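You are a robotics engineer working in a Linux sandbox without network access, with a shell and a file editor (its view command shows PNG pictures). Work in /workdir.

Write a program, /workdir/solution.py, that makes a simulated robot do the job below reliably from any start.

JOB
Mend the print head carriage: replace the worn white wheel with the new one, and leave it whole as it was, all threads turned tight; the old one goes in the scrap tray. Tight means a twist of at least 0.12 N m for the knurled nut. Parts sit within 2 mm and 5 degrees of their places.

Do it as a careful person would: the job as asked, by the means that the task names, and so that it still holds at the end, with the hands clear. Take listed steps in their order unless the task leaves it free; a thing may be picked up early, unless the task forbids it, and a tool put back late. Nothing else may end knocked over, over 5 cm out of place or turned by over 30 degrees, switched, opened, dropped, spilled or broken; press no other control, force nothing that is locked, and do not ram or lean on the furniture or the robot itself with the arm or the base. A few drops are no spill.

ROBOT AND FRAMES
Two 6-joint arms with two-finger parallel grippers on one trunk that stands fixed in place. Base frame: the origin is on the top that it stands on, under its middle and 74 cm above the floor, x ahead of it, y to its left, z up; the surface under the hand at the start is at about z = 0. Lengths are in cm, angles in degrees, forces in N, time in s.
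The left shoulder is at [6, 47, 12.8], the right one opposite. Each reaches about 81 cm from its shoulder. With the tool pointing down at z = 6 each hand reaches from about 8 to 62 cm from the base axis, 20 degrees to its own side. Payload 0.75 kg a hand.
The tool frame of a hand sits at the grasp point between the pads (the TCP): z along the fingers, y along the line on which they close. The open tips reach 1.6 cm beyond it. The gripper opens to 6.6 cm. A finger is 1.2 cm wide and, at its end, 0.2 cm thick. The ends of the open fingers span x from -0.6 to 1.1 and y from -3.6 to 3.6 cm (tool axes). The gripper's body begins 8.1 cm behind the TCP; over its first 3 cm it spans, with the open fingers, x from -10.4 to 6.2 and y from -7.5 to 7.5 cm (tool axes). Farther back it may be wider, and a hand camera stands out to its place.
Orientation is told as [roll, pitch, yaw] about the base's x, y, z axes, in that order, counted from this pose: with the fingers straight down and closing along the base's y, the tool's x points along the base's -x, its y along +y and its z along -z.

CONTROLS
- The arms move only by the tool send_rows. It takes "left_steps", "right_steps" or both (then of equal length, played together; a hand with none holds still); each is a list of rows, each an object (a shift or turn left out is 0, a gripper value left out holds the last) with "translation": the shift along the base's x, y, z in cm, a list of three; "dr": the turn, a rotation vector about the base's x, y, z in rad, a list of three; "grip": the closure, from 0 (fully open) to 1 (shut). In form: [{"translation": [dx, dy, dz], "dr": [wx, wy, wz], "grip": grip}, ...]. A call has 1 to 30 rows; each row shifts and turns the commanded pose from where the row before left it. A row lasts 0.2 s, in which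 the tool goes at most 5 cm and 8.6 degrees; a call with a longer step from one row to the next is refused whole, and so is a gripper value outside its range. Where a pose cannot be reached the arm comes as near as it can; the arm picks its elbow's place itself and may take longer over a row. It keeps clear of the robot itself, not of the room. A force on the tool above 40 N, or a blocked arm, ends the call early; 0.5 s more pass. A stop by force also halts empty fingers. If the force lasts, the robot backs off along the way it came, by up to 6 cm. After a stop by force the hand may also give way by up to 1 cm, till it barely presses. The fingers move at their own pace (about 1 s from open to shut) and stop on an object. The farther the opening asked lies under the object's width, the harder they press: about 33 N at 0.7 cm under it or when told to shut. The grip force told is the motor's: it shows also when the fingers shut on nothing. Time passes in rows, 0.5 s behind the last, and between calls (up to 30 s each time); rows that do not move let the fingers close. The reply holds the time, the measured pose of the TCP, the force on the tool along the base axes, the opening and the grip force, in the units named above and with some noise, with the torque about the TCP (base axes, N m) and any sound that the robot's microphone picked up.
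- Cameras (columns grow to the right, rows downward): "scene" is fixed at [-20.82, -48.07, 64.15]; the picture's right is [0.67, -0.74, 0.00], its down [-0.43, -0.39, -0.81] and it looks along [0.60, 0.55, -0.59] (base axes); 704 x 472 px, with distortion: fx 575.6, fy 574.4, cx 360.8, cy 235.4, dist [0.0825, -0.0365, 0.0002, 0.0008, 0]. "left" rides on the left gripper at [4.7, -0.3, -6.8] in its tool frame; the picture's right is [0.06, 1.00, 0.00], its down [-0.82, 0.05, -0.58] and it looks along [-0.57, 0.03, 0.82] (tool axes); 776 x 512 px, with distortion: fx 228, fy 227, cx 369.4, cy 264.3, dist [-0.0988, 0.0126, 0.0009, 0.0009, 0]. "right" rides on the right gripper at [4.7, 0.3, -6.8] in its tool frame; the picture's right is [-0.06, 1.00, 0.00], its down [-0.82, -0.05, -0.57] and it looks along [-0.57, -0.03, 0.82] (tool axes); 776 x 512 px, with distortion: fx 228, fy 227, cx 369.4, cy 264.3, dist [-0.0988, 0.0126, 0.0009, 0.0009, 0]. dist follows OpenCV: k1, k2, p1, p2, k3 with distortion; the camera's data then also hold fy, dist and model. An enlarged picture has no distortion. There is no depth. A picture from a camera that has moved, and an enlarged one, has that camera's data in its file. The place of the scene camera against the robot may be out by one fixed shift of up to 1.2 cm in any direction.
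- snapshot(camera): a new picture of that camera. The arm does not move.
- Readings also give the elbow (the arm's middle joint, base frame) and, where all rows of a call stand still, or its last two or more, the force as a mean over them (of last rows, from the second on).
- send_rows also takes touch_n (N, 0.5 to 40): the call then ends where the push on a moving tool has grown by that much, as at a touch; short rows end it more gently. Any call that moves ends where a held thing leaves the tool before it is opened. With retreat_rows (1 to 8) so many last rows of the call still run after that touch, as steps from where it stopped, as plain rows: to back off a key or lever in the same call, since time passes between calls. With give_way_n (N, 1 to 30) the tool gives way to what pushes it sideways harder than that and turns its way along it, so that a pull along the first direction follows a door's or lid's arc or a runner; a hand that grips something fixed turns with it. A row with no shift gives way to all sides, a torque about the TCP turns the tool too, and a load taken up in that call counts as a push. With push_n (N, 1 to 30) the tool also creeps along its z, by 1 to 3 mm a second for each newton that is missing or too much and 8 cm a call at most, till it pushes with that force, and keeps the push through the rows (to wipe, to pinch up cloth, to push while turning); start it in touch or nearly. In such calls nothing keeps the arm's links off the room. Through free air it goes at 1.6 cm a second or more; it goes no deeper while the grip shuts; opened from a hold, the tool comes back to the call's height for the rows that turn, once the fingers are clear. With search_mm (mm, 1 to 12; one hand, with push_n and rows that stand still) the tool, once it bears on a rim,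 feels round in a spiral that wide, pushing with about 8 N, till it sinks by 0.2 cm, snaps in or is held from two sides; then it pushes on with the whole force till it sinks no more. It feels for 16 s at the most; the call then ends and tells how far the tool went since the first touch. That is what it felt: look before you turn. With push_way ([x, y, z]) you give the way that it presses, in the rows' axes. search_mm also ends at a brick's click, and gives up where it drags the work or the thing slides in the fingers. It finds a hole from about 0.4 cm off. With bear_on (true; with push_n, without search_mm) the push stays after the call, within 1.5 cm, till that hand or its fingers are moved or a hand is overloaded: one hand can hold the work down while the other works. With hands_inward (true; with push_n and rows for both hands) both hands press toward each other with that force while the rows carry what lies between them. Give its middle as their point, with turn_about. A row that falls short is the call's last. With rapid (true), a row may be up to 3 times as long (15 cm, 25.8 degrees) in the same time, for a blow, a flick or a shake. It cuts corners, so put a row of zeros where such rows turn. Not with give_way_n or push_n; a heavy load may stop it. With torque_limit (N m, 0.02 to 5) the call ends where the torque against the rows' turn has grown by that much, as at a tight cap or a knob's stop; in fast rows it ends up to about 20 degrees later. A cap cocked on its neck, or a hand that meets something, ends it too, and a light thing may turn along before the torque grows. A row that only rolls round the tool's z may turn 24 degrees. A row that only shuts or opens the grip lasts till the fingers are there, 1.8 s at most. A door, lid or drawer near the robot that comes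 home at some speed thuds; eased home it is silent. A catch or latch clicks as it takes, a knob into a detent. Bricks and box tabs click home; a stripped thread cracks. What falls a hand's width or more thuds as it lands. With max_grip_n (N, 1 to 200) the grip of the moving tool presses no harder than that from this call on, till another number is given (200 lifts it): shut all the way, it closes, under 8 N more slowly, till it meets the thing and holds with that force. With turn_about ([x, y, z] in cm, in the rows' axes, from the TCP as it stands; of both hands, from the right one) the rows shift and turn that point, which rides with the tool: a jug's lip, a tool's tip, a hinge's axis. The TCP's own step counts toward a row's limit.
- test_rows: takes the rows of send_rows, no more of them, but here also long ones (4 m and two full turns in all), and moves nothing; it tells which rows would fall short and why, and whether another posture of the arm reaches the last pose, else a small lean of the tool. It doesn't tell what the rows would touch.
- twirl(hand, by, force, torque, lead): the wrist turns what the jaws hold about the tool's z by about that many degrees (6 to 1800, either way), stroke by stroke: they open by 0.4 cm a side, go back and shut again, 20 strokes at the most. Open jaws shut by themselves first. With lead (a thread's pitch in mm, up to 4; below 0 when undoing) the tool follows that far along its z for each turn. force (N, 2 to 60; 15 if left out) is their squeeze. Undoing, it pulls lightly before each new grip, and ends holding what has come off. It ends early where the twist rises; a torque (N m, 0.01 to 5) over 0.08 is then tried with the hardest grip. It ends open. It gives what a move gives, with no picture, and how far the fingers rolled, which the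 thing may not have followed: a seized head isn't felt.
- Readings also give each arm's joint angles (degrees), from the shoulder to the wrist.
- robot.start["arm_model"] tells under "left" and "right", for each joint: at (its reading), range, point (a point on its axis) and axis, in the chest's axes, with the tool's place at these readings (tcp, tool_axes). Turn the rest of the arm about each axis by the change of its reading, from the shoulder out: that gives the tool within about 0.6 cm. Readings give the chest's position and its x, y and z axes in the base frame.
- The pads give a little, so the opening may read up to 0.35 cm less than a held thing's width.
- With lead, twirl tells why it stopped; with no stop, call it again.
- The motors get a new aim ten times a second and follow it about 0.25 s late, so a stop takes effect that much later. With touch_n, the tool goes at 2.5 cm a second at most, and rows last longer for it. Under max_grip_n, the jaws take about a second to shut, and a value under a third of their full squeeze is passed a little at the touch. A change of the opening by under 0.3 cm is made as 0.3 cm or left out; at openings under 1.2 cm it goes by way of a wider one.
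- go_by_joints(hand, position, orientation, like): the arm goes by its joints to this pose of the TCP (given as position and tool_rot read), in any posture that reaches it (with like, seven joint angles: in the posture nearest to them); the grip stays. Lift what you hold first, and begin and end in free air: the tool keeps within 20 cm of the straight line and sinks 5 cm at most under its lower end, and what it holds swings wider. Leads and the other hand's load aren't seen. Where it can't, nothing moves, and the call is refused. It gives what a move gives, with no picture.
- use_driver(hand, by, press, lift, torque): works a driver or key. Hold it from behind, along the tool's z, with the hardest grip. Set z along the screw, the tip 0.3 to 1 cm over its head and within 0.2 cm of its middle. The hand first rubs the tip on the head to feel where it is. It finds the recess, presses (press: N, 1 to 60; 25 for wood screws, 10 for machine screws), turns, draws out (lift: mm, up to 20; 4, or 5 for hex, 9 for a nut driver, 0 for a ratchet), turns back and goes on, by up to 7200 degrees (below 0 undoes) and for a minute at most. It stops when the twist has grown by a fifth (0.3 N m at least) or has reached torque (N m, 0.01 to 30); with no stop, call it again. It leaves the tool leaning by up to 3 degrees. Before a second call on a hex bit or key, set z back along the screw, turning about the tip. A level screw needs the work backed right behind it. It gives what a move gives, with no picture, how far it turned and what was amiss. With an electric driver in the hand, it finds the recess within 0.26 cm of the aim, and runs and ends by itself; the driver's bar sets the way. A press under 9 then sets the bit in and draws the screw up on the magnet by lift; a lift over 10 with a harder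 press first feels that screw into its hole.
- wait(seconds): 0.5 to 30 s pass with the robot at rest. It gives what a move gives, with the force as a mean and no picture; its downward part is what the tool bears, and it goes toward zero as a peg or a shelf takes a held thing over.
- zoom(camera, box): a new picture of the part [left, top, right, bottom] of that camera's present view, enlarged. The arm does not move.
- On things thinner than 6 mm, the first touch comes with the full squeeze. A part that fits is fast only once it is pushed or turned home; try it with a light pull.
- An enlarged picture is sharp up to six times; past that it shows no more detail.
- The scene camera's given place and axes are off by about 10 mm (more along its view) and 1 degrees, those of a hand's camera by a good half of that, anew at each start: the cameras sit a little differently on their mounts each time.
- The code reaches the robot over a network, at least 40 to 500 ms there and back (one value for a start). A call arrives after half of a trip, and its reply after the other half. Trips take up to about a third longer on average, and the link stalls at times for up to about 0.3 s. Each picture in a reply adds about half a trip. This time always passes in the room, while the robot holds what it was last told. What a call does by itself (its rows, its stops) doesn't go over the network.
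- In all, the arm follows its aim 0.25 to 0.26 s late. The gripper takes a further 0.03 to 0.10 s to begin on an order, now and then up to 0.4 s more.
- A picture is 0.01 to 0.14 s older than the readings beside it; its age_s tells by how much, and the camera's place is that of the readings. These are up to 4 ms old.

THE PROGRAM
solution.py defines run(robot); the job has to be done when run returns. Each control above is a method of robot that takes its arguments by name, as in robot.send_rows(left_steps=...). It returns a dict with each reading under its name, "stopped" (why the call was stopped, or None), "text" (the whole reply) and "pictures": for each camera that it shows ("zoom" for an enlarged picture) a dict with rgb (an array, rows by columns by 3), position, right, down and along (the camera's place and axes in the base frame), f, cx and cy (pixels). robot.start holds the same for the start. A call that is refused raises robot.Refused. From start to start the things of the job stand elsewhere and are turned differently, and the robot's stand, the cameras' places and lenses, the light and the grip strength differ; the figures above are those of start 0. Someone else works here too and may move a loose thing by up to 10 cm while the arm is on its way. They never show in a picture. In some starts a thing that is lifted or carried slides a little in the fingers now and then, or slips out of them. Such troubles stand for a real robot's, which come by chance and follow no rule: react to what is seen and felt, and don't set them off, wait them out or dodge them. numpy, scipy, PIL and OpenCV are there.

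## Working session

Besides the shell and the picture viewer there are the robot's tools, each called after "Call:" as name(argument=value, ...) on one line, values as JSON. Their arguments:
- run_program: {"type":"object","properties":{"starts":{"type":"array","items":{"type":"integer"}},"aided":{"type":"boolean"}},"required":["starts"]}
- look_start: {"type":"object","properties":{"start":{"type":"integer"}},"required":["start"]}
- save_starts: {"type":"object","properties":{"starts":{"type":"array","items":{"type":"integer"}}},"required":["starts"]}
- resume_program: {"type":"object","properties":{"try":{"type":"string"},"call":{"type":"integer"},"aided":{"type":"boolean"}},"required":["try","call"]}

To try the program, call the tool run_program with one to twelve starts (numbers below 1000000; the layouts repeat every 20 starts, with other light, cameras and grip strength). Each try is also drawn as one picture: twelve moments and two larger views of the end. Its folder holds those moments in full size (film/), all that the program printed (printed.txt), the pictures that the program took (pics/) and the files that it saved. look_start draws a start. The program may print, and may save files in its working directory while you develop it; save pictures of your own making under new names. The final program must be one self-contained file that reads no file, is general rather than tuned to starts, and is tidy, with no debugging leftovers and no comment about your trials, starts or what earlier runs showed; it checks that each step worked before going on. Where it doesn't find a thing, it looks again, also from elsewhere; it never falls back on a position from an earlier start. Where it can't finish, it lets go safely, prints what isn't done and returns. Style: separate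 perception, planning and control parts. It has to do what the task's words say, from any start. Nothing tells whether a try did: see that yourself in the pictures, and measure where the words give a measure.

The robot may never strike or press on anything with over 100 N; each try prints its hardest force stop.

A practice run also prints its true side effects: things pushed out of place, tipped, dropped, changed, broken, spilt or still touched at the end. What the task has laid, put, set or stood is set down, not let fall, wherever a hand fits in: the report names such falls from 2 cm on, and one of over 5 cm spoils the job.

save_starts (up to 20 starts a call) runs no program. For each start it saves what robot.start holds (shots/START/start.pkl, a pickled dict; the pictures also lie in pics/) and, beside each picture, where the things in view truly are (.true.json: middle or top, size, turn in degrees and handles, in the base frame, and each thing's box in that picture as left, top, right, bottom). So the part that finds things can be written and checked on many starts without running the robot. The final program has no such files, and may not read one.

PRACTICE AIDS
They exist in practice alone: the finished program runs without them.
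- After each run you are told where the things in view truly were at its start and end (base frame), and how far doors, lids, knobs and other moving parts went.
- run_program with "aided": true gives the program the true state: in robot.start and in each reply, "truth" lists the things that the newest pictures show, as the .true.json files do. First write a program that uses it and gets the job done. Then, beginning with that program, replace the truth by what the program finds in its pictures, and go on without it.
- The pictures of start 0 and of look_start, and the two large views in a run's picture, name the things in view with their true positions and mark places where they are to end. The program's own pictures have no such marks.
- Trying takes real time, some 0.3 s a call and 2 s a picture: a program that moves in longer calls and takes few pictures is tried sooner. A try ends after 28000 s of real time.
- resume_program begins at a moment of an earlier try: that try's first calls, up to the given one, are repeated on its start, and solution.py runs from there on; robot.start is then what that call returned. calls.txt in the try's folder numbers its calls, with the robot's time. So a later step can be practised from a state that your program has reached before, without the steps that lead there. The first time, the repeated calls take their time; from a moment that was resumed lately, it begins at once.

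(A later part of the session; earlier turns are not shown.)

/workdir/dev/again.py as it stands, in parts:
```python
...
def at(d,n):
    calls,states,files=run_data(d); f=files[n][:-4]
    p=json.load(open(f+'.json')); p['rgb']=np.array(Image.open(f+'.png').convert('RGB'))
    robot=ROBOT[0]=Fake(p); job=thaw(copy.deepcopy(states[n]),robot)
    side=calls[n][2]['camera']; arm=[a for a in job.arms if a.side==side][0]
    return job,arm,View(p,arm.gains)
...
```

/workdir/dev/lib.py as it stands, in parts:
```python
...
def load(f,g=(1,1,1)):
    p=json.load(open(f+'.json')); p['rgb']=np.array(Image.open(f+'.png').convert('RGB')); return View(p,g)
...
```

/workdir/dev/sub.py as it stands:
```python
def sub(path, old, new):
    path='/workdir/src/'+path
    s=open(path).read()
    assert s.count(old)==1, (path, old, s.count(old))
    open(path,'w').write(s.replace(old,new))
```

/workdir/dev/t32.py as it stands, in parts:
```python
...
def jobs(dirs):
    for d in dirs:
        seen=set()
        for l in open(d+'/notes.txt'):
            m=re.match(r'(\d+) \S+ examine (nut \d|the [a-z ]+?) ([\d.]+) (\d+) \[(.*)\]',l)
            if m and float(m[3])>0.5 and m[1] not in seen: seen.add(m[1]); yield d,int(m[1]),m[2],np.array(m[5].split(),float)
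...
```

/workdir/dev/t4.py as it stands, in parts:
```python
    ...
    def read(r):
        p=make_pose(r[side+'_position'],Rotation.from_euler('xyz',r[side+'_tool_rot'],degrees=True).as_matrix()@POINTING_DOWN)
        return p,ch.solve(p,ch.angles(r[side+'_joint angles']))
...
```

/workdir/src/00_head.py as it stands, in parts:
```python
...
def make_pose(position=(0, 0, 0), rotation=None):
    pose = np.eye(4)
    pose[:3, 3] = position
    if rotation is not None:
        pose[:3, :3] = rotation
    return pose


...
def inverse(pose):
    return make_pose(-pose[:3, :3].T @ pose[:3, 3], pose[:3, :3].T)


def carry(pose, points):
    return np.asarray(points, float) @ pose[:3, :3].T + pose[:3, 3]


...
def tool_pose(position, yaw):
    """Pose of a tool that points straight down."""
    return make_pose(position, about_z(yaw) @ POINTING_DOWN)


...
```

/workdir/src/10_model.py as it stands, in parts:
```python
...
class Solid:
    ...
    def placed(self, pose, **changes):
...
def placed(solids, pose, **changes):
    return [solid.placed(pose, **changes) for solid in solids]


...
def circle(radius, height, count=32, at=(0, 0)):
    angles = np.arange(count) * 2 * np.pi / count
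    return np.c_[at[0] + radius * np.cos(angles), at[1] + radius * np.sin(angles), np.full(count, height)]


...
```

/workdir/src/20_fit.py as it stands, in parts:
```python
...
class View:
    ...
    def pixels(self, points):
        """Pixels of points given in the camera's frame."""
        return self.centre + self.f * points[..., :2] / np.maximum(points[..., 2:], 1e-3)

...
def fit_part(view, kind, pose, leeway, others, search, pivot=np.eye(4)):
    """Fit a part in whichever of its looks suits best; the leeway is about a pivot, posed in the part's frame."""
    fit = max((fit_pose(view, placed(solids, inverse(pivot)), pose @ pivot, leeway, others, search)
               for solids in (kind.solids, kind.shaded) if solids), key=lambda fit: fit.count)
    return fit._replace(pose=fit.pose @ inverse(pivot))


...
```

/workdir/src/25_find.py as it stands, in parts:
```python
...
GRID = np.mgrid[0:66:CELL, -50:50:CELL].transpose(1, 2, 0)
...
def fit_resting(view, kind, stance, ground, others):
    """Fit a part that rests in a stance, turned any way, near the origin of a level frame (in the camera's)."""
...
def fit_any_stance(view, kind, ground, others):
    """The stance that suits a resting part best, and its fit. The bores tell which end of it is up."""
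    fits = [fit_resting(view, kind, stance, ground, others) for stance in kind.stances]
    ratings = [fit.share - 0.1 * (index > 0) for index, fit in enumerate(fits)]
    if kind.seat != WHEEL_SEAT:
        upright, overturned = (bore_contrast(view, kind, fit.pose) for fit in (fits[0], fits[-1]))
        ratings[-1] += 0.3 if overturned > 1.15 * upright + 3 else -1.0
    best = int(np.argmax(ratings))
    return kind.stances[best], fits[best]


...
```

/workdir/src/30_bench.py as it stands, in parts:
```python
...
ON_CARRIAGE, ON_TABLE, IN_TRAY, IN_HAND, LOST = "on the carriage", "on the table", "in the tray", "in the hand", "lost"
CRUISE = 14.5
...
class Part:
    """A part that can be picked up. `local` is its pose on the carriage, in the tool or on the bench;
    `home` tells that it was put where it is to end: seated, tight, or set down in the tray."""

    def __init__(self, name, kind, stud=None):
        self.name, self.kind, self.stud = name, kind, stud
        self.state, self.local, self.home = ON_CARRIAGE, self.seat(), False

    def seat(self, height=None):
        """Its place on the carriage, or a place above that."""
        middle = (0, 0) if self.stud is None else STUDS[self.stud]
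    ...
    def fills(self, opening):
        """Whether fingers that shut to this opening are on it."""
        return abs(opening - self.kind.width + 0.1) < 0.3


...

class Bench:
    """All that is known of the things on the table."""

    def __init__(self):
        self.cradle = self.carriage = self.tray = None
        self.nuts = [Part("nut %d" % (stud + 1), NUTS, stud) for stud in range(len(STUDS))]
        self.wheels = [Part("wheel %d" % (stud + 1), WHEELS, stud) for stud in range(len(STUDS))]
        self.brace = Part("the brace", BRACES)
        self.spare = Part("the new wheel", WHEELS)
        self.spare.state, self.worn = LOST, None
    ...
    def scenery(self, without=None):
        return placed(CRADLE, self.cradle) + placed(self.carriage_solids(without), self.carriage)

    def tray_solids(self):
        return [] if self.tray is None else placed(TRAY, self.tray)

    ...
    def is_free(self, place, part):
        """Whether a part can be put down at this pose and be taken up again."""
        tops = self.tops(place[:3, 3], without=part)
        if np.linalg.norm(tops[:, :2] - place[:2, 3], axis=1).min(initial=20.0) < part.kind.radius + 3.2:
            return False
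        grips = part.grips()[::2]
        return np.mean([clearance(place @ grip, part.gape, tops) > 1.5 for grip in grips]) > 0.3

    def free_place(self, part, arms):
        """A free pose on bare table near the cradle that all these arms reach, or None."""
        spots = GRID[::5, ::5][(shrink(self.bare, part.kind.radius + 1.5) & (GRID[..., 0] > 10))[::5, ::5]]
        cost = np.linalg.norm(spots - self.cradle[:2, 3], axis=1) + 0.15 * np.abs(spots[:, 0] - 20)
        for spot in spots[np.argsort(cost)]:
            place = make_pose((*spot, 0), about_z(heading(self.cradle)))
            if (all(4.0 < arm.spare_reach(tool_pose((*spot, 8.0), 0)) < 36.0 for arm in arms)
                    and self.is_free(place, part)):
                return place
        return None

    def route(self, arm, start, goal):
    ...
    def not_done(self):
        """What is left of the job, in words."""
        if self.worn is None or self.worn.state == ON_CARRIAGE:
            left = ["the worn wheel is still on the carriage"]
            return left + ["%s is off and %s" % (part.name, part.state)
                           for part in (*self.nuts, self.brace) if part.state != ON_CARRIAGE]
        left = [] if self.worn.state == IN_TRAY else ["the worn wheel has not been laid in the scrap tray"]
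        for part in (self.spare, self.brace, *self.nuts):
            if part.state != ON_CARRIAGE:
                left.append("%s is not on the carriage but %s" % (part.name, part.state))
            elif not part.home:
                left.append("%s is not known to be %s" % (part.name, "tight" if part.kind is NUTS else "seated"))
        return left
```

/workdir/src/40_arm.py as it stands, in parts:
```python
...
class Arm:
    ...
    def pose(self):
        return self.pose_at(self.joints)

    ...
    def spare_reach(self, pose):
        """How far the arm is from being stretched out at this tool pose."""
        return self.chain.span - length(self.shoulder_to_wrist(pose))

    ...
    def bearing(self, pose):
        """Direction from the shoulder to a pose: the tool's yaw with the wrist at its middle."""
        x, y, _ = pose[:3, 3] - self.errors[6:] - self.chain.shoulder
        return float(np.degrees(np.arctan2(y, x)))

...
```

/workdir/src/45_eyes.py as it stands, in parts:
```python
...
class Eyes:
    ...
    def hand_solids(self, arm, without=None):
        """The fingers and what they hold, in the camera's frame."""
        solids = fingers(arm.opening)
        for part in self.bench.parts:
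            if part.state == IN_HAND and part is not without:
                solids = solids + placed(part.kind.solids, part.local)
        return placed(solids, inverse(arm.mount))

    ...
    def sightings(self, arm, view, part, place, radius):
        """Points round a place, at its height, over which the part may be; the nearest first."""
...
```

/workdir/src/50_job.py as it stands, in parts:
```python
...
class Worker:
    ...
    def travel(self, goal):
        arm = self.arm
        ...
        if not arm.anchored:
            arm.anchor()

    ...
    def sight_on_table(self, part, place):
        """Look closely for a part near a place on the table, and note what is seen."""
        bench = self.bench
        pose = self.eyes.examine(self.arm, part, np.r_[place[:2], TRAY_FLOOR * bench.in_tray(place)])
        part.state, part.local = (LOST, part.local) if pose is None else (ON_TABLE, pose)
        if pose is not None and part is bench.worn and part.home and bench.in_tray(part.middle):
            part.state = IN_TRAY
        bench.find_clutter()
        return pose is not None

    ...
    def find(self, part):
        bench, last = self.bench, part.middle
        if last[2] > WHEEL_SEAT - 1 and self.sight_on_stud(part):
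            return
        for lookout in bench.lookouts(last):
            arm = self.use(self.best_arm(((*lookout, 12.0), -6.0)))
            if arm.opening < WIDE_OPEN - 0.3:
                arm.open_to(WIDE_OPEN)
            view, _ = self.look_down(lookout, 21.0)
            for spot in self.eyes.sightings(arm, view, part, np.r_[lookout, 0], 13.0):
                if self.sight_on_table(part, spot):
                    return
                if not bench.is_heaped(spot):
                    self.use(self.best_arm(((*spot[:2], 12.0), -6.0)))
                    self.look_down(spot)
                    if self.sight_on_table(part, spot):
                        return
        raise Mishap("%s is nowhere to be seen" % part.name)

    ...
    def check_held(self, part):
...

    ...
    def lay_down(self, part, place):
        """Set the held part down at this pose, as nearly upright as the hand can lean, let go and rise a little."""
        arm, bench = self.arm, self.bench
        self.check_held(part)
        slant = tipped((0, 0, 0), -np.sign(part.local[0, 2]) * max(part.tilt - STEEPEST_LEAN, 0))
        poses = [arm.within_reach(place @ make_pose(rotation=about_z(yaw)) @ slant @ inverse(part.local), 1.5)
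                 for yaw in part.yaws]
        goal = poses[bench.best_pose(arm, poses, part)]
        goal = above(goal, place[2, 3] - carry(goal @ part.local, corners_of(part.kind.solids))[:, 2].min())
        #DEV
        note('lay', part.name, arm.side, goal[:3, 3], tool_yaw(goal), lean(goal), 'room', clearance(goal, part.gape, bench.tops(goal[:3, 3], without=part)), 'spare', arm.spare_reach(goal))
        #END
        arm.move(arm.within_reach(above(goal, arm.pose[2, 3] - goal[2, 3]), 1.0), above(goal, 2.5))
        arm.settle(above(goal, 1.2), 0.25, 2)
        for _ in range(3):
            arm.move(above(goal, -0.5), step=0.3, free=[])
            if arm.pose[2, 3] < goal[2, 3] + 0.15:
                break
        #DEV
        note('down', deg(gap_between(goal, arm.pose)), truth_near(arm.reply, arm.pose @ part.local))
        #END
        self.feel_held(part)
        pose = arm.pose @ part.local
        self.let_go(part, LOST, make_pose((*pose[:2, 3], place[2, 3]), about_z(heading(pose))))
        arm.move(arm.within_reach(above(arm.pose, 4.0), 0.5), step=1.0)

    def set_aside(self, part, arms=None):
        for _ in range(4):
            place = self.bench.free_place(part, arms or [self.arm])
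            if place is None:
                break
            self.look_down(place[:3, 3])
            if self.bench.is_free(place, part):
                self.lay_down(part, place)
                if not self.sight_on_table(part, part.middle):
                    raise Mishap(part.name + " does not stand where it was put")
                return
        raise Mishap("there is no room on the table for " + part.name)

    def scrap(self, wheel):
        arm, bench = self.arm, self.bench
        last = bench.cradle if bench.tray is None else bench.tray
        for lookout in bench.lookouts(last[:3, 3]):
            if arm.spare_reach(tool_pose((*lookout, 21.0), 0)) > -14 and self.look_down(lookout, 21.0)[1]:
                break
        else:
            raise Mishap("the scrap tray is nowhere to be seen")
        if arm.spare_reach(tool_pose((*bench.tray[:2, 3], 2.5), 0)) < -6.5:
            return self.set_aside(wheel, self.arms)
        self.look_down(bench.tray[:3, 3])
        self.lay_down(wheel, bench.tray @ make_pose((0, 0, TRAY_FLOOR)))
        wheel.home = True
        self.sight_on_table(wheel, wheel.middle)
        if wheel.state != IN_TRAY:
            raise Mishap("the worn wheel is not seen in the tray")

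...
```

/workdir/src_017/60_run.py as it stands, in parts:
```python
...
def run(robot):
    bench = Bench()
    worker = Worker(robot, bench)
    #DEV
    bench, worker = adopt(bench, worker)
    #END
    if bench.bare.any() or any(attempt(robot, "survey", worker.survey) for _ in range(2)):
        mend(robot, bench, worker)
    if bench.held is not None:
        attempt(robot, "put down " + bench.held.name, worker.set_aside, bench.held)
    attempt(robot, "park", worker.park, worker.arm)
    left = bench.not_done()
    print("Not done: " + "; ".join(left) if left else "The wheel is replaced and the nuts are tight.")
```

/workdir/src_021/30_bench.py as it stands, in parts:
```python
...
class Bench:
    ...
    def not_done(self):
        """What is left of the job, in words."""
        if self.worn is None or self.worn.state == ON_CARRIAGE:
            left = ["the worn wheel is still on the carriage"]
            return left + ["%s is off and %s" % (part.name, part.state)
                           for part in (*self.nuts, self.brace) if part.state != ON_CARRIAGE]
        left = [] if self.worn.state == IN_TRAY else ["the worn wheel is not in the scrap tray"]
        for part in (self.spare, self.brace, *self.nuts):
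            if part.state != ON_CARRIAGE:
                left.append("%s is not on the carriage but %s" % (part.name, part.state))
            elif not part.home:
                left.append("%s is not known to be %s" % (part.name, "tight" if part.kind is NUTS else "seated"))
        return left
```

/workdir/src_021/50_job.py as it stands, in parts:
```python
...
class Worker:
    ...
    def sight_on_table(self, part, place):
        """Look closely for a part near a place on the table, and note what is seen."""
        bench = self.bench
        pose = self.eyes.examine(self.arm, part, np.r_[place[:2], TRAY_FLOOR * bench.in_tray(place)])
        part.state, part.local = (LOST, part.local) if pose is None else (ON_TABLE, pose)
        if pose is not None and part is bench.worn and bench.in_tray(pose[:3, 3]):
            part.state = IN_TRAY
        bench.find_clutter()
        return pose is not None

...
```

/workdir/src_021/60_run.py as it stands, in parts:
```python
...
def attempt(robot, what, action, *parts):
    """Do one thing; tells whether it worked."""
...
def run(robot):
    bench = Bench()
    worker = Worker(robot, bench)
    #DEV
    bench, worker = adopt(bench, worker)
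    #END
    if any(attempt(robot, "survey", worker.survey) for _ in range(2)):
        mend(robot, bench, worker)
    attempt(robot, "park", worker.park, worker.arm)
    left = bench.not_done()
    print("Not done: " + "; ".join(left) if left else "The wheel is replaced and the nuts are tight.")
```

```bash
cd /workdir && cat dev/sub.py dev/build.py dev/x4.py; grep -h "shut\b" runs/0[12]*/notes.txt | head -30; ls dev
```

```text
def sub(path, old, new):
    path='/workdir/src/'+path
    s=open(path).read()
    assert s.count(old)==1, (path, old, s.count(old))
    open(path,'w').write(s.replace(old,new))
"""build.py final | build.py dev [extra.py]"""
import sys,glob,re
mode=sys.argv[1]
text=''.join(open(f).read() for f in sorted(glob.glob('/workdir/src/*.py')))
if mode=='final':
    text=re.sub(r'(?ms)^[ ]*#DEV\n.*?^[ ]*#END\n','',text)
else:
    text+='\n'+open('/workdir/dev/hooks.py').read()
    for f in sys.argv[2:]: text+='\n'+open(f).read()
compile(text,'solution.py','exec')
open('/workdir/solution.py','w').write(text)
print(len(text.splitlines()),'lines')
# emulate one slip per run: the fingers open a little for a moment in the middle of a carry
import random
_play=Arm.play; PLAN={}
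def play(self,rows):
    part=JOB[0].bench.held
    if not PLAN:
        R=PLAN['r']=random.Random(int(ROBOT[0].start['right_position'][0]*100)+int(ROBOT[0].start['left_position'][1]*1e4)+SALT)
        PLAN['what']=R.choice(CHOICES); note('PLAN',PLAN['what'])
    if part is not None and PLAN['what']==STEP[0] and len(rows)>=5 and PLAN['r'].random()<0.8:
        PLAN['what']=None; rows=[dict(r) for r in rows]; k=PLAN['r'].randrange(0,len(rows)-3)
        rows[k]['grip']=1-(part.kind.width+0.4)/WIDE_OPEN; rows[k+3]['grip']=1.0
        r=_play(self,rows); note('DROP',part.name,k,len(rows),self.opening,self.reply.get('heard','')); return r
    return _play(self,rows)
Arm.play=play
SALT=0; STEP=['']
CHOICES=['set aside nut 1','set aside nut 2','set aside nut 3','put on nut 1','put on nut 2','put on nut 3','put on the new wheel','put on the new wheel','scrap the worn wheel','put on the brace','set aside the brace']
_checkpoint=checkpoint
def checkpoint(what):
    _checkpoint(what); STEP[0]=what
    t=None
    for c in ROBOT[0].calls[::-1]:
        if c[3].get('truth'): t=c[3]['truth']; break
    if t and PLAN.get('what',1) is None and what.startswith(('pick up','find')):
        t=t if isinstance(t,list) else sum(t.values(),[])
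        note('   truth',' '.join('%s%s t%s'%(x['name'][-5:],x['centre'],x['tilt']) for x in t if x['name'] in('wheel','worn white wheel','knurled nut','wheel brace') and (x['centre'][2]<5.5 or x['tilt']>10)))
79 128s shut nut 1 1.96 33.00
142 247s shut nut 2 1.93 33.40
74 119s shut nut 1 1.94 32.80
77 113s shut nut 1 1.98 32.80
82 131s shut nut 1 1.95 32.90
153 256s shut nut 2 1.93 32.50
77 127s shut nut 1 1.96 33.00
153 260s shut nut 2 1.96 33.20
219 389s shut nut 3 1.96 33.00
245 427s shut the brace 1.47 32.90
276 472s shut the worn wheel 2.28 33.10
74 119s shut nut 1 1.94 33.30
134 230s shut nut 2 1.94 32.60
203 351s shut nut 3 1.94 33.10
224 379s shut the brace 1.50 32.60
254 419s shut the worn wheel 2.28 32.80
84 118s shut nut 1 1.94 33.00
158 237s shut nut 2 1.94 32.90
229 356s shut nut 3 1.94 33.10
258 394s shut the brace 1.48 33.40
290 434s shut the worn wheel 2.28 33.10
83 132s shut nut 1 1.93 32.50
148 252s shut nut 2 1.95 32.90
222 392s shut nut 3 1.93 32.70
249 432s shut the brace 1.48 32.30
324 475s shut the new wheel 2.24 32.80
354 515s shut the brace 1.48 32.80
389 558s shut nut 1 1.94 32.80
44 46s shut nut 1 0.00 23.30
542 724s shut nut 2 0.00 22.60
_res.py
again.py
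an1.pkl
an1.py
an2.py
an3.py
an4.py
ba0.py
ba1.py
build.py
calls.py
cmd.py
cmd2.py
e1.py
e2.py
e3.py
e4.py
ebase.py
exp1.py
exp2.py
exp_head.py
he.pkl
hooks.py
kin.py
lib.py
list.py
model0.py
mont.py
plot.py
res.py
steps.py
sub.py
t1.py
t2.py
t20.py
t21.py
t22.py
t23.py
t24.py
t25.py
t26.py
t27.py
t28.py
t29.py
t3.py
t30.py
t31.py
t32.py
t33.py
t34.py
t35.py
t36.py
t4.py
t5.py
t6.py
t_he.py
t_top.py
tight.py
tr.py
truth.py
x1.py
x2.py
x3.py
x4.py
```

```bash
cd /workdir && cat > /tmp/e1.py <<'EOF'
exec(open('/workdir/dev/sub.py').read())
sub('50_job.py', 'part is bench.worn and part.home and bench.in_tray', 'part is bench.worn and bench.in_tray')
sub('50_job.py', '        wheel.home = True\n        self.sight_on_table', '        self.sight_on_table')
sub('30_bench.py', '`home` tells that it was put where it is to end: seated, tight, or set down in the tray."""', '`home` tells that it is known to be seated or tight."""')
sub('30_bench.py', '"the worn wheel has not been laid in the scrap tray"', '"the worn wheel is not in the scrap tray"')
sub('30_bench.py', 'return abs(opening - self.kind.width + 0.1) < 0.3', 'return -0.4 < opening - self.kind.width < 0.1')
sub('50_job.py', '''        arm, bench = self.arm, self.bench
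        self.check_held(part)
        slant =''', '''        arm, bench = self.arm, self.bench
        slant =''')
sub('50_job.py', '''            if self.bench.is_free(place, part):
                self.lay_down(part, place)''', '''            if self.bench.is_free(place, part):
                self.check_held(part)
                self.lay_down(part, place)''')
sub('50_job.py', '''        self.lay_down(wheel, bench.tray @''', '''        self.check_held(wheel)
        self.lay_down(wheel, bench.tray @''')
sub('50_job.py', '''    def scrap(self, wheel):''', '''    def abandon(self, part):
        """Set the held part down where the table has most room."""
        place = self.bench.roomiest_place(self.arm)
        self.travel(tool_pose((*place[:2, 3], CRUISE), self.arm.bearing(place)))
        self.lay_down(part, place)
        part.state = ON_TABLE

    def scrap(self, wheel):''')
sub('30_bench.py', '''            if (all(4.0 < arm.spare_reach(tool_pose((*spot, 8.0), 0)) < 36.0 for arm in arms)
                    and self.is_free(place, part)):
                return place
        return None
''', '''            if all(in_easy_reach(arm, spot) for arm in arms) and self.is_free(place, part):
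                return place
        return None

    def roomiest_place(self, arm):
        """The pose on the table in an arm's reach that has most bare table round it."""
        room = cv2.distanceTransform(np.pad(self.bare, 1).astype(np.uint8), cv2.DIST_L2, 5)[1:-1:5, 1:-1:5]
        spots = GRID[::5, ::5].reshape(-1, 2)[np.argsort(-room.ravel())]
        return next(make_pose((*spot, 0)) for spot in spots if in_easy_reach(arm, spot))
''')
sub('30_bench.py', '''class Bench:
''', '''def in_easy_reach(arm, spot):
    return 4.0 < arm.spare_reach(tool_pose((*spot, 8.0), 0)) < 36.0


class Bench:
''')
sub('60_run.py', '''    attempt(robot, "park",''', '''    if bench.held is not None:
        attempt(robot, "let go", worker.abandon, bench.held)
    attempt(robot, "park",''')
EOF
python3 /tmp/e1.py && python3 dev/build.py dev && cat dev/t32.py dev/t34.py dev/again.py; nproc
```

```text
2055 lines
exec(open('/workdir/dev/again.py').read())
import re,time
from multiprocessing import Pool
def one(a):
    d,n,name,pos=a
    job,arm,view=at(d,n); part=[p for p in job.bench.parts if p.name==name][0]; kind=part.kind
    tc=inverse(arm.camera); z0=TRAY_FLOOR*job.bench.in_tray(pos); place=np.r_[pos[:2],z0]
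    others=job.eyes.hand_solids(arm)+placed(job.bench.scenery()+job.bench.tray_solids(),tc)
    sp=job.eyes.sightings(arm,view,part,place,kind.radius+2.5)
    if not sp: sp=[place]
    out=[]; t=time.process_time()
    for s in kind.stances:
        f=fit_resting(view,kind,s,tc@make_pose(sp[0]),others); g=arm.camera@f.pose@inverse(s)
        out.append((f.share,f.count,g[2,3]-z0,bore_contrast(view,kind,f.pose)))
    ray=arm.camera[:3,3]-place
    return d[5:],n,name,out,length(ray),np.degrees(np.arccos(ray[2]/length(ray))),time.process_time()-t
def jobs(dirs):
    for d in dirs:
        seen=set()
        for l in open(d+'/notes.txt'):
            m=re.match(r'(\d+) \S+ examine (nut \d|the [a-z ]+?) ([\d.]+) (\d+) \[(.*)\]',l)
            if m and float(m[3])>0.5 and m[1] not in seen: seen.add(m[1]); yield d,int(m[1]),m[2],np.array(m[5].split(),float)
if __name__=='__main__':
    QUIET[0]=True
    R=Pool(os.cpu_count()).map(one,list(jobs(sorted(glob.glob('runs/020*')+glob.glob('runs/019*')))),8)
    pickle.dump(R,open('/tmp/st.pkl','wb'))
    for d,n,name,pos in [('runs/022_start74',n,'nut 1',(15.8,-11.7)) for n in(114,119,122,125,131)]+[('runs/022_start56',n,'nut 3',(17.4,-3.5)) for n in(1116,1118,1123)]+[('runs/022_start56',n,'the brace',(25.3,7.2)) for n in(1139,1141,1146,1150,1160,1169,1173,1176,1181)]+[('runs/022_start49',n,'the new wheel',(20.9,-15.)) for n in(701,705)]:
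        r=one((d,n,name,np.array(pos))); print(r[:3],np.array(r[3]).round(2).tolist(),'%.0f %.0f %.1f'%r[4:])
import pickle,numpy as np
R=pickle.load(open('/tmp/st.pkl','rb'))
for key in('nut','brace'):
    X=[r for r in R if key in r[2]]; A=np.array([r[3] for r in X]); ang=np.array([r[5] for r in X]); print(key,len(X))
    ratio=(A[:,-1,3]+1)/(A[:,0,3]+1); sc=A[:,:,0]-0.5*np.abs(A[:,:,2])
    for lo,hi in((0,8),(8,15),(15,22),(22,60)):
        m=(ang>=lo)&(ang<hi)
        if m.any(): print('  angle',lo,hi,m.sum(),'ratio',np.percentile(ratio[m],[50,90,98,100]).round(2),'c_up',np.percentile(A[m,0,3],[0,10,50]).round(0),'margin',np.percentile(sc[m,0]-sc[m,-1],[0,5,50]).round(2),'side',np.percentile(sc[m,0]-sc[m,1],[0,5]).round(2))
"""Offline: job state and picture at a zoom/snapshot call of a run."""
import json,sys,os,pickle,glob,zlib
from PIL import Image
for f in sorted(glob.glob('/workdir/src/*.py')): exec(compile(open(f).read(),f,'exec'))
exec(open('/workdir/dev/hooks.py').read())
def note(*a,view=None):
    if not QUIET[0]: print(' '.join('%.2f'%x if isinstance(x,(float,np.floating)) else str(x) for x in a))
    if view is not None: LASTVIEW[0]=view
LASTVIEW=[None]; QUIET=[False]
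class Fake:
    def __init__(s,pic): s.pic=pic; s.start={}; s.n=0; s.t=0
    def zoom(s,**k): return {'pictures':{'zoom':s.pic}}
    def snapshot(s,camera): return {'pictures':{camera:s.pic}}
_C={}
def run_data(d):
    if d not in _C:
        calls=pickle.load(open(d+'/log.pkl','rb'))[1]; states=pickle.loads(zlib.decompress(open(d+'/states.z','rb').read()))
        z=[c[0] for c in calls if c[1]=='zoom']; zp=sorted(glob.glob(d+'/pics/*_zoom.png'),key=lambda f:int(os.path.basename(f).split('_')[0]))
        files=dict(zip(z,zp[len(zp)-len(z):]))
        for side in('left','right'):
            z=[c[0] for c in calls if c[1]=='snapshot' and c[2]['camera']==side]; zp=sorted(glob.glob(d+'/pics/*_%s.png'%side),key=lambda f:int(os.path.basename(f).split('_')[0]))
            files.update(zip(z,zp[len(zp)-len(z):]))
        _C[d]=({c[0]:c for c in calls},states,files)
    return _C[d]
def at(d,n):
    calls,states,files=run_data(d); f=files[n][:-4]
    p=json.load(open(f+'.json')); p['rgb']=np.array(Image.open(f+'.png').convert('RGB'))
    robot=ROBOT[0]=Fake(p); job=thaw(copy.deepcopy(states[n]),robot)
    side=calls[n][2]['camera']; arm=[a for a in job.arms if a.side==side][0]
    return job,arm,View(p,arm.gains)
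def looks(d,word):
    return [int(l.split()[0]) for l in open(d+'/notes.txt') if word in l and l[0].isdigit()]
2
```

```bash
cd /workdir && cat dev/hooks.py dev/res.py; ls runs | tr '\n' ' '; df -h /workdir | tail -1
```

```text
import pickle,base64,zlib,traceback
np.set_printoptions(precision=2,suppress=True,linewidth=200)
class Log:
    def __init__(s,robot): s.r=robot; s.start=robot.start; s.Refused=robot.Refused; s.calls=[]; s.n=0; s.t=0; s.states={}
    def __getattr__(s,name):
        if name.startswith('__'): raise AttributeError(name)
        def f(**k):
            if name in('zoom','snapshot') and JOB[0] is not None: s.states[s.n+1]=freeze(JOB[0])
            r=getattr(s.r,name)(**k); s.n+=1; s.t=r.get('time',s.t)
            s.calls.append((s.n,name,k,{a:b for a,b in r.items() if a not in('pictures','text')})); return r
        return f
    def save(s): pickle.dump(({a:b for a,b in s.start.items() if a!='pictures'},s.calls),open('log.pkl','wb')); open('states.z','wb').write(zlib.compress(pickle.dumps(s.states)))
def draw(v):
    im=np.ascontiguousarray(v.rgb.clip(0,255).astype(np.uint8)[:,:,::-1])
    for px,n,off,hit in v.marks:
        for p,h in zip(px,hit): cv2.circle(im,tuple(np.round(p*16).astype(int)),12,(0,255,0) if h else (255,0,255),-1,cv2.LINE_AA,4)
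    return im
NOTES=[]; ROBOT=[None]; JOB=[None]
def note(*a,view=None):
    r=ROBOT[0]; line='%d %.0fs '%(r.n,r.t)+' '.join('%.2f'%x if isinstance(x,(float,np.floating)) else str(x) for x in a)
    NOTES.append(line); open('notes.txt','a').write(line+'\n')
    if view is not None:
        view.tag=getattr(view,'tag',None) or 'v%04d_%s.jpg'%(r.n,a[0].split()[0]); cv2.imwrite(view.tag,draw(view))
def deg(g): return np.r_[g[:3]*10,np.degrees(g[3:])].round(1)
def show_map(b):
    im=np.zeros(GRID.shape[:2]+(3,),np.uint8); im[b.bare]=(110,150,180)
    for x,y,z in b.tops(np.array([30,0]),99): cv2.circle(im,(int((y+50)/CELL),int(x/CELL)),1,(255-int(z*9),0,int(z*9)),-1)
    cv2.imwrite('map%04d.png'%ROBOT[0].n,im[::-1,::-1])
def truth_near(reply,pose):
    t=reply.get('truth')
    if not t: return ''
    t=t if isinstance(t,list) else sum(t.values(),[])
    t=[x for x in t if x['name'] in('wheel','worn white wheel','knurled nut','wheel brace')]
    if not t: return ''
    x=min(t,key=lambda x:length(np.array(x['centre'])-pose[:3,3]-[0,0,.6]))
    return '<%s %s y%s t%s>'%(x['name'][-5:],x['centre'],x['yaw'],x['tilt'])
KINDS=[NUTS,WHEELS,WORN_WHEELS,BRACES]
def freeze(job):
    b=job.bench; P=lambda p:dict(vars(p),kind=[k is p.kind for k in KINDS].index(True))
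    return dict(parts=[P(p) for p in b.parts],bench={k:v for k,v in vars(b).items() if k not in('nuts','wheels','brace','spare','parts','worn')},
      arms=[dict({k:v for k,v in vars(a).items() if k not in('robot','reply','lens','chain')},chain=vars(a.chain),lens=dict(a.lens,rgb=a.lens['rgb'].shape)) for a in job.arms],
      arm=job.arms.index(job.arm) if job.arm else None,worn=b.parts.index(b.worn) if b.worn else None,n=ROBOT[0].n)
def thaw(d,robot):
    job=Worker.__new__(Worker); job.bench=b=Bench(); job.eyes=Eyes(b); vars(b).update(d['bench']); job.arms=[]
    for p,v in zip(b.parts,d['parts']): vars(p).update(v,kind=KINDS[v['kind']])
    for v in d['arms']:
        a=Arm.__new__(Arm); vars(a).update(v); a.chain=Kinematics.__new__(Kinematics); vars(a.chain).update(v['chain']); a.lens['rgb']=np.zeros(v['lens']['rgb'],np.uint8); a.robot=robot; job.arms.append(a)
        if a.side+'_position' in robot.start: a.note(robot.start)
    job.arm=job.arms[d['arm']] if d['arm'] is not None else None; b.worn=b.parts[d['worn']] if d['worn'] is not None else None; robot.n=d['n']
    return job
STATE=None; STOP=None
class Enough(Exception): pass
def checkpoint(what):
    open('state%04d.txt'%ROBOT[0].n,'wb').write(base64.b64encode(zlib.compress(pickle.dumps(freeze(JOB[0]))))); note('===',what)
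    if STOP and what.startswith(STOP): raise Enough()
def adopt(bench,worker):
    JOB[0]=thaw(pickle.loads(zlib.decompress(base64.b64decode(STATE))),ROBOT[0]) if STATE else worker
    return JOB[0].bench,JOB[0]
_run=run; _Worker_init=Worker.__init__
def run(robot):
    robot=ROBOT[0]=Log(robot)
    if STATE: Worker.__init__=Worker.survey=lambda *a:None
    try: _run(robot); note('=== end')
    except Enough: print('enough')
    except Exception as e:
        note(traceback.format_exc()); print('CRASH',repr(e))
    finally: robot.save()
"""res.py run_folder call [stop-prefix] [extra.py]: build a solution that resumes there"""
import sys,os
d,k=sys.argv[1],int(sys.argv[2]); stop=sys.argv[3] if len(sys.argv)>3 and sys.argv[3]!='-' else None
open('/workdir/dev/_res.py','w').write("STATE='%s'; STOP=%r\n"%(open(d+'/state%04d.txt'%k).read(),stop))
os.system('python3 /workdir/dev/build.py dev /workdir/dev/_res.py '+' '.join(sys.argv[4:]))
002_start5 003_start5 004_start1 004_start5 004_start9 005_start9 006_start5 007_start0 007_start5 008_start5 009_start20 009_start21 009_start22 009_start23 009_start24 009_start26 009_start27 009_start28 009_start31 009_start35 009_start37 009_start38 010_start40 010_start5 011_start1 011_start40 011_start5 011_start9 012_start1 012_start40 012_start5 012_start9 013_start5 014_start1 014_start5 014_start9 015_start5 016_start5 017_start1 017_start40 017_start5 017_start9 018_start5 019_start42 019_start43 019_start44 019_start46 019_start47 019_start48 019_start50 019_start51 019_start53 019_start57 019_start58 019_start59 020_start49 020_start52 020_start54 020_start55 020_start56 020_start61 020_start65 020_start69 020_start72 020_start74 020_start75 020_start76 021_start100 021_start101 021_start102 021_start103 021_start104 021_start105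 021_start106 021_start107 021_start108 021_start110 021_start111 021_start113 022_start49 022_start55 022_start56 022_start74 023_start42 023_start43 023_start53 023_start56 023_start58 023_start59 023_start65 023_start76 /dev/vda        252G  7.5G   74G  10% /
```

```bash
cd /workdir && cat > dev/t37.py <<'EOF'
exec(open('/workdir/dev/t32.py').read().split("if __name__")[0])
if __name__=='__main__':
    QUIET[0]=True
    R=Pool(2).map(one,list(jobs(sorted(glob.glob('runs/020*')+glob.glob('runs/019*')))),8)
    pickle.dump(R,open('/tmp/st.pkl','wb'))
EOF
cat > dev/t38.py <<'EOF'
import pickle,numpy as np
R=pickle.load(open('/tmp/st.pkl','rb'))
for key in('nut','brace','new wheel','worn'):
    X=[r for r in R if key in r[2]]; A=np.array([r[3] for r in X]); print(key,len(X),'cpu',np.percentile([r[6] for r in X],[50,100]).round(1))
    print('  upright share',np.percentile(A[:,0,0],[0,2,10,50]).round(2))
    for i in range(1,A.shape[1]):
        m=A[:,0,0]-A[:,i,0]; print('  stance',i,'margin',np.percentile(m,[0,1,5,50]).round(2),[(X[j][0],X[j][1],round(X[j][4]),round(X[j][5])) for j in np.argsort(m)[:3]])
    print('  bore',np.percentile(A[:,-1,3]-1.15*A[:,0,3]-3,[50,95,99,100]).round(1))
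EOF
time OMP_NUM_THREADS=1 timeout 570 python3 dev/t37.py; python3 dev/t38.py
```

```text
nut 257 cpu [1.2 1.6]
  upright share [0.56 0.6  0.67 0.82]
  stance 1 margin [-0.09 -0.07  0.07  0.21] [('020_start56', 484, 12, 13), ('020_start56', 482, 15, 12), ('019_start58', 748, 22, 11)]
  stance 2 margin [0.12 0.19 0.26 0.43] [('020_start49', 472, 11, 35), ('020_start49', 739, 21, 12), ('020_start56', 484, 12, 13)]
  stance 3 margin [-0.07 -0.04 -0.01  0.2 ] [('020_start49', 739, 21, 12), ('019_start43', 725, 21, 10), ('020_start65', 599, 23, 10)]
  bore [-41.1 -19.2 -14.5  -5.6]
brace 86 cpu [1.7 2.1]
  upright share [0.62 0.64 0.74 0.77]
  stance 1 margin [-0.12 -0.1  -0.06  0.08] [('019_start48', 465, 14, 18), ('019_start48', 339, 14, 19), ('019_start42', 407, 22, 9)]
  bore [-318.2 -254.  -227.3 -225.6]
new wheel 89 cpu [0.6 0.8]
  upright share [0.53 0.68 0.72 0.85]
  stance 1 margin [0.22 0.22 0.32 0.55] [('020_start56', 403, 11, 41), ('020_start75', 373, 12, 23), ('020_start52', 384, 12, 44)]
  bore [-34.1  46.2  96.7 102. ]
worn 24 cpu [1.2 1.4]
  upright share [0.82 0.83 0.88 0.93]
  stance 1 margin [0.39 0.45 0.62 0.71] [('019_start50', 377, 14, 27), ('020_start72', 383, 12, 18), ('020_start74', 369, 13, 11)]
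  bore [-51.  -38.3   1.9  13.9]
real	4m51.917s
user	9m21.729s
sys	0m6.657s
```

```bash
cd /workdir && cat dev/t36.py; python3 - <<'EOF'
import pickle,numpy as np
R=pickle.load(open('/tmp/st.pkl','rb'))
X=[r for r in R if 'nut' in r[2]]
X.sort(key=lambda r:r[3][0][0]-r[3][1][0])
for r in X[:14]: print(r[:3],np.array(r[3]).round(2)[:2].tolist(),round(r[4]),round(r[5]))
EOF
ls runs/020_start56/v048*
```

```text
exec(open('/workdir/dev/again.py').read())
QUIET[0]=True; ims=[]
L=[]
for d,name,pos,lo in(('runs/023_start76','nut 1',(21.6,-11.65),550),('runs/023_start59','nut 2',(26.75,-6.8),280),('runs/023_start53','nut 3',(21.15,-2.4),712),('runs/022_start74','nut 1',(15.8,-11.7),100)):
    ns=[]
    for l in open(d+'/notes.txt'):
        w=l.split()
        if ' examine '+name in l and int(w[0])>=lo and length(np.array(l.split('[')[1].split(']')[0].split(),float)[:2]-pos)<1 and int(w[0]) not in ns: ns.append(int(w[0]))
    L+=[(d,n,name,pos) for n in ns[:7 if '53' not in d else 3]]
for d,n,name,pos in L[:24]:
    job,arm,view=at(d,n); part=[p for p in job.bench.parts if p.name==name][0]; kind=part.kind; tc=inverse(arm.camera)
    place=np.r_[pos,0]
    others=job.eyes.hand_solids(arm)+placed(job.bench.scenery()+job.bench.tray_solids(),tc)
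    sp=job.eyes.sightings(arm,view,part,place,3.5) or [place]
    s=kind.stances[1 if '53' in d else 2]
    f=fit_resting(view,kind,s,tc@make_pose(sp[0]),others); view.marks[:]=view.marks[-1:]
    g=arm.camera@f.pose@inverse(s); up=fit_resting(view,kind,kind.stances[0],tc@make_pose(sp[0]),others); view.marks[:]=view.marks[:1]
    c=view.pixels(carry(f.pose,(0,0,0.8))); h=1.7*view.f/f.pose[2,3]
    im=np.ascontiguousarray(view.rgb.clip(0,255).astype(np.uint8)[:,:,::-1]); k=95/h
    im=cv2.warpAffine(im,np.array([[k,0,95-k*c[0]],[0,k,95-k*c[1]]]),(190,190),flags=cv2.INTER_CUBIC)
    for px,_,_,hit in view.marks:
        for p,hh in zip(px,hit): cv2.circle(im,tuple(np.round((p-c)*k+95).astype(int)),1,(0,255,0) if hh else (255,0,255),-1)
    cv2.putText(im,'%s %d %.2f/%.2f h%.0f'%(d[-2:],n,f.share,up.share,heading(g)),(2,12),0,0.42,(255,255,255),1); ims.append(im)
while len(ims)%8: ims.append(ims[0]*0)
cv2.imwrite('view/m3.png',np.vstack([np.hstack(ims[i:i+8]) for i in range(0,len(ims),8)]))
('020_start56', 484, 'nut 1') [[0.59, 72.0, -0.1, 26.01], [0.67, 82.0, -0.4, 2.98]] 12 13
('020_start56', 482, 'nut 1') [[0.57, 65.0, -0.24, 34.87], [0.64, 79.0, -0.28, 2.53]] 15 12
('019_start58', 748, 'nut 3') [[0.64, 72.0, 0.01, 42.72], [0.71, 79.0, -0.74, 2.81]] 22 11
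('019_start57', 539, 'nut 2') [[0.56, 51.0, 0.05, 5.69], [0.63, 62.0, 0.0, 9.58]] 22 15
('019_start58', 629, 'nut 2') [[0.64, 69.0, 0.01, 34.28], [0.67, 74.0, -0.71, 2.03]] 23 11
('020_start49', 739, 'nut 3') [[0.57, 66.0, -0.13, 161.96], [0.57, 69.0, -0.18, 11.21]] 21 12
('019_start43', 725, 'nut 3') [[0.63, 74.0, -0.27, 115.82], [0.59, 72.0, -0.33, 5.59]] 21 10
('019_start51', 579, 'nut 2') [[0.61, 78.0, 0.09, 44.96], [0.57, 73.0, 0.06, 3.12]] 14 16
('019_start53', 435, 'nut 1') [[0.59, 74.0, 0.12, 41.94], [0.55, 70.0, 0.1, 2.32]] 14 15
('019_start59', 613, 'nut 2') [[0.61, 69.0, -0.17, 51.34], [0.55, 65.0, -0.21, 3.27]] 21 10
('019_start51', 456, 'nut 1') [[0.62, 80.0, 0.13, 39.7], [0.56, 72.0, 0.12, 4.14]] 14 16
('020_start56', 604, 'nut 2') [[0.66, 77.0, -0.11, 60.79], [0.6, 72.0, -0.32, 2.0]] 21 10
('020_start65', 599, 'nut 2') [[0.62, 66.0, -0.14, 82.49], [0.56, 62.0, -0.25, 4.4]] 23 10
('020_start56', 729, 'nut 3') [[0.69, 78.0, -0.19, 73.7], [0.62, 75.0, -0.51, 8.1]] 21 9
runs/020_start56/v0480_examine.jpg
runs/020_start56/v0482_examine.jpg
runs/020_start56/v0484_examine.jpg
```

```bash
cd /workdir && cat > dev/t39.py <<'EOF'
exec(open('/workdir/dev/again.py').read())
import re
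QUIET[0]=True; ims=[]
L=[('020_start56',484),('020_start56',482),('019_start58',748),('019_start57',539),('019_start58',629),('020_start49',739),('019_start43',725),('019_start51',579)]
rows=[[],[]]
for d,n in L:
    d='runs/'+d
    for l in open(d+'/notes.txt'):
        m=re.match(r'%d \S+ examine (nut \d|the [a-z ]+?) ([\d.]+) (\d+) \[(.*)\]'%n,l)
        if m: name,pos=m[1],np.array(m[4].split(),float); old=m[2]
    job,arm,view=at(d,n); part=[p for p in job.bench.parts if p.name==name][0]; kind=part.kind; tc=inverse(arm.camera)
    place=np.r_[pos[:2],0]
    others=job.eyes.hand_solids(arm)+placed(job.bench.scenery()+job.bench.tray_solids(),tc)
    sp=job.eyes.sightings(arm,view,part,place,3.5) or [place]
    for i in(0,1):
        s=kind.stances[i]
        f=fit_resting(view,kind,s,tc@make_pose(sp[0]),others); view.marks[:]=[]
        fit_part(view,kind,f.pose,[0.001]*6,others,0.05)
        c=view.pixels(carry(f.pose,(0,0,0.8))); h=1.7*view.f/f.pose[2,3]
        im=np.ascontiguousarray(view.rgb.clip(0,255).astype(np.uint8)[:,:,::-1]); k=110/h
        im=cv2.warpAffine(im,np.array([[k,0,110-k*c[0]],[0,k,110-k*c[1]]]),(220,220),flags=cv2.INTER_CUBIC)
        for px,_,_,hit in view.marks:
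            for p,hh in zip(px,hit): cv2.circle(im,tuple(np.round((p-c)*k+110).astype(int)),1,(0,255,0) if hh else (255,0,255),-1)
        cv2.putText(im,'%s %d %.2f (%s) k%.1f'%(d[-2:],n,f.share,old,k),(2,12),0,0.42,(255,255,255),1); rows[i].append(im)
cv2.imwrite('view/m3.png',np.vstack([np.hstack(r[j:j+4]) for j in(0,4) for r in rows]))
EOF
python3 dev/t39.py
```

```text
(no output)
```

View /workdir/view/m3.png

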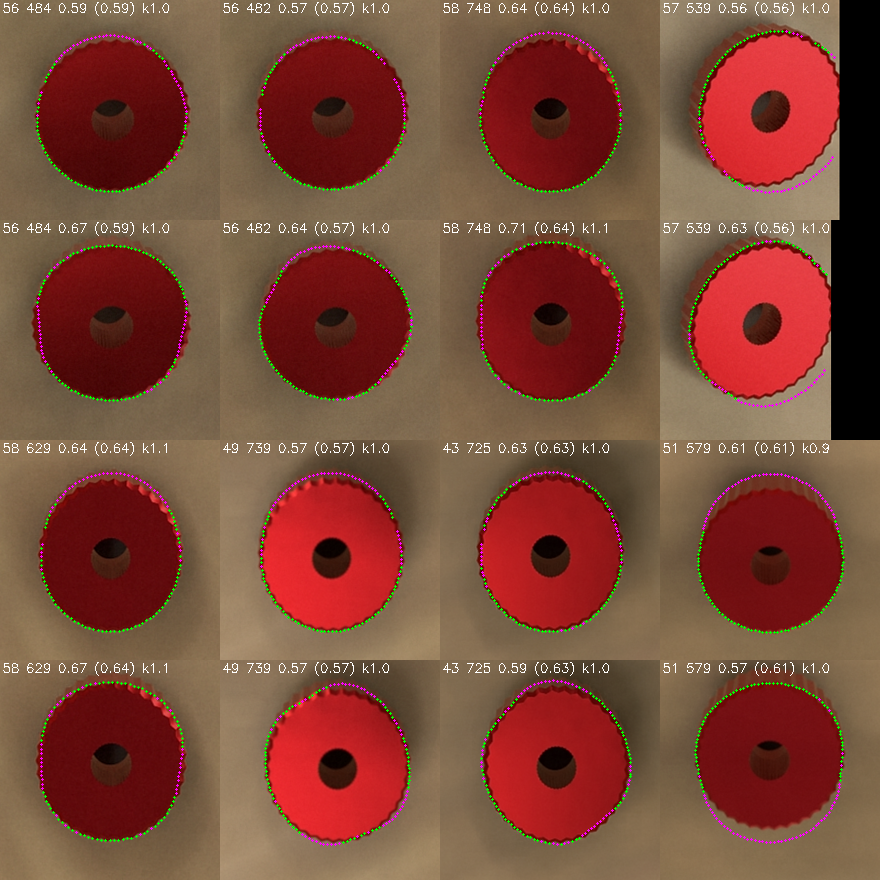

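```bash
cd /workdir && sed -e "s/^    c=view.pixels.*/    print(d[-2:],n,[round(fit_resting(view,kind,q,tc@make_pose(sp[0]),others).share,2) for q in kind.stances]); continue/" -e '/^while len/,$d' dev/t36.py > dev/t40.py && python3 dev/t40.py
```

```text
76 555 [0.29, 0.28, 0.78, 0.27]
76 559 [0.29, 0.38, 0.59, 0.25]
76 564 [0.3, 0.33, 0.8, 0.23]
76 568 [0.27, 0.37, 0.56, 0.27]
76 573 [0.29, 0.33, 0.8, 0.21]
76 577 [0.28, 0.36, 0.56, 0.27]
76 582 [0.3, 0.35, 0.8, 0.22]
59 283 [0.25, 0.4, 0.51, 0.26]
59 286 [0.28, 0.35, 0.8, 0.25]
59 669 [0.3, 0.35, 0.74, 0.28]
59 676 [0.26, 0.3, 0.61, 0.24]
59 687 [0.27, 0.39, 0.71, 0.22]
59 691 [0.26, 0.34, 0.84, 0.27]
59 698 [0.27, 0.37, 0.68, 0.24]
53 714 [0.59, 0.85, 0.36, 0.54]
53 717 [0.4, 0.87, 0.68, 0.3]
53 722 [0.49, 0.94, 0.43, 0.46]
74 114 [0.32, 0.33, 0.61, 0.28]
74 119 [0.32, 0.33, 0.64, 0.28]
74 122 [0.29, 0.37, 0.82, 0.26]
74 125 [0.32, 0.35, 0.97, 0.39]
74 128 [0.29, 0.36, 0.83, 0.25]
74 131 [0.46, 0.71, 0.93, 0.43]
74 134 [0.32, 0.38, 0.76, 0.28]
```

```bash
cd /workdir && cat > /tmp/e2.py <<'EOF'
exec(open('/workdir/dev/sub.py').read())
sub('25_find.py', 'fit.share - 0.1 * (index > 0)', 'fit.share - 0.18 * (index > 0)')
sub('25_find.py', 'ratings[-1] += 0.3 if', 'ratings[-1] += 0.38 if')
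EOF
python3 /tmp/e2.py && python3 dev/build.py dev dev/x4.py
```

```text
2081 lines
```

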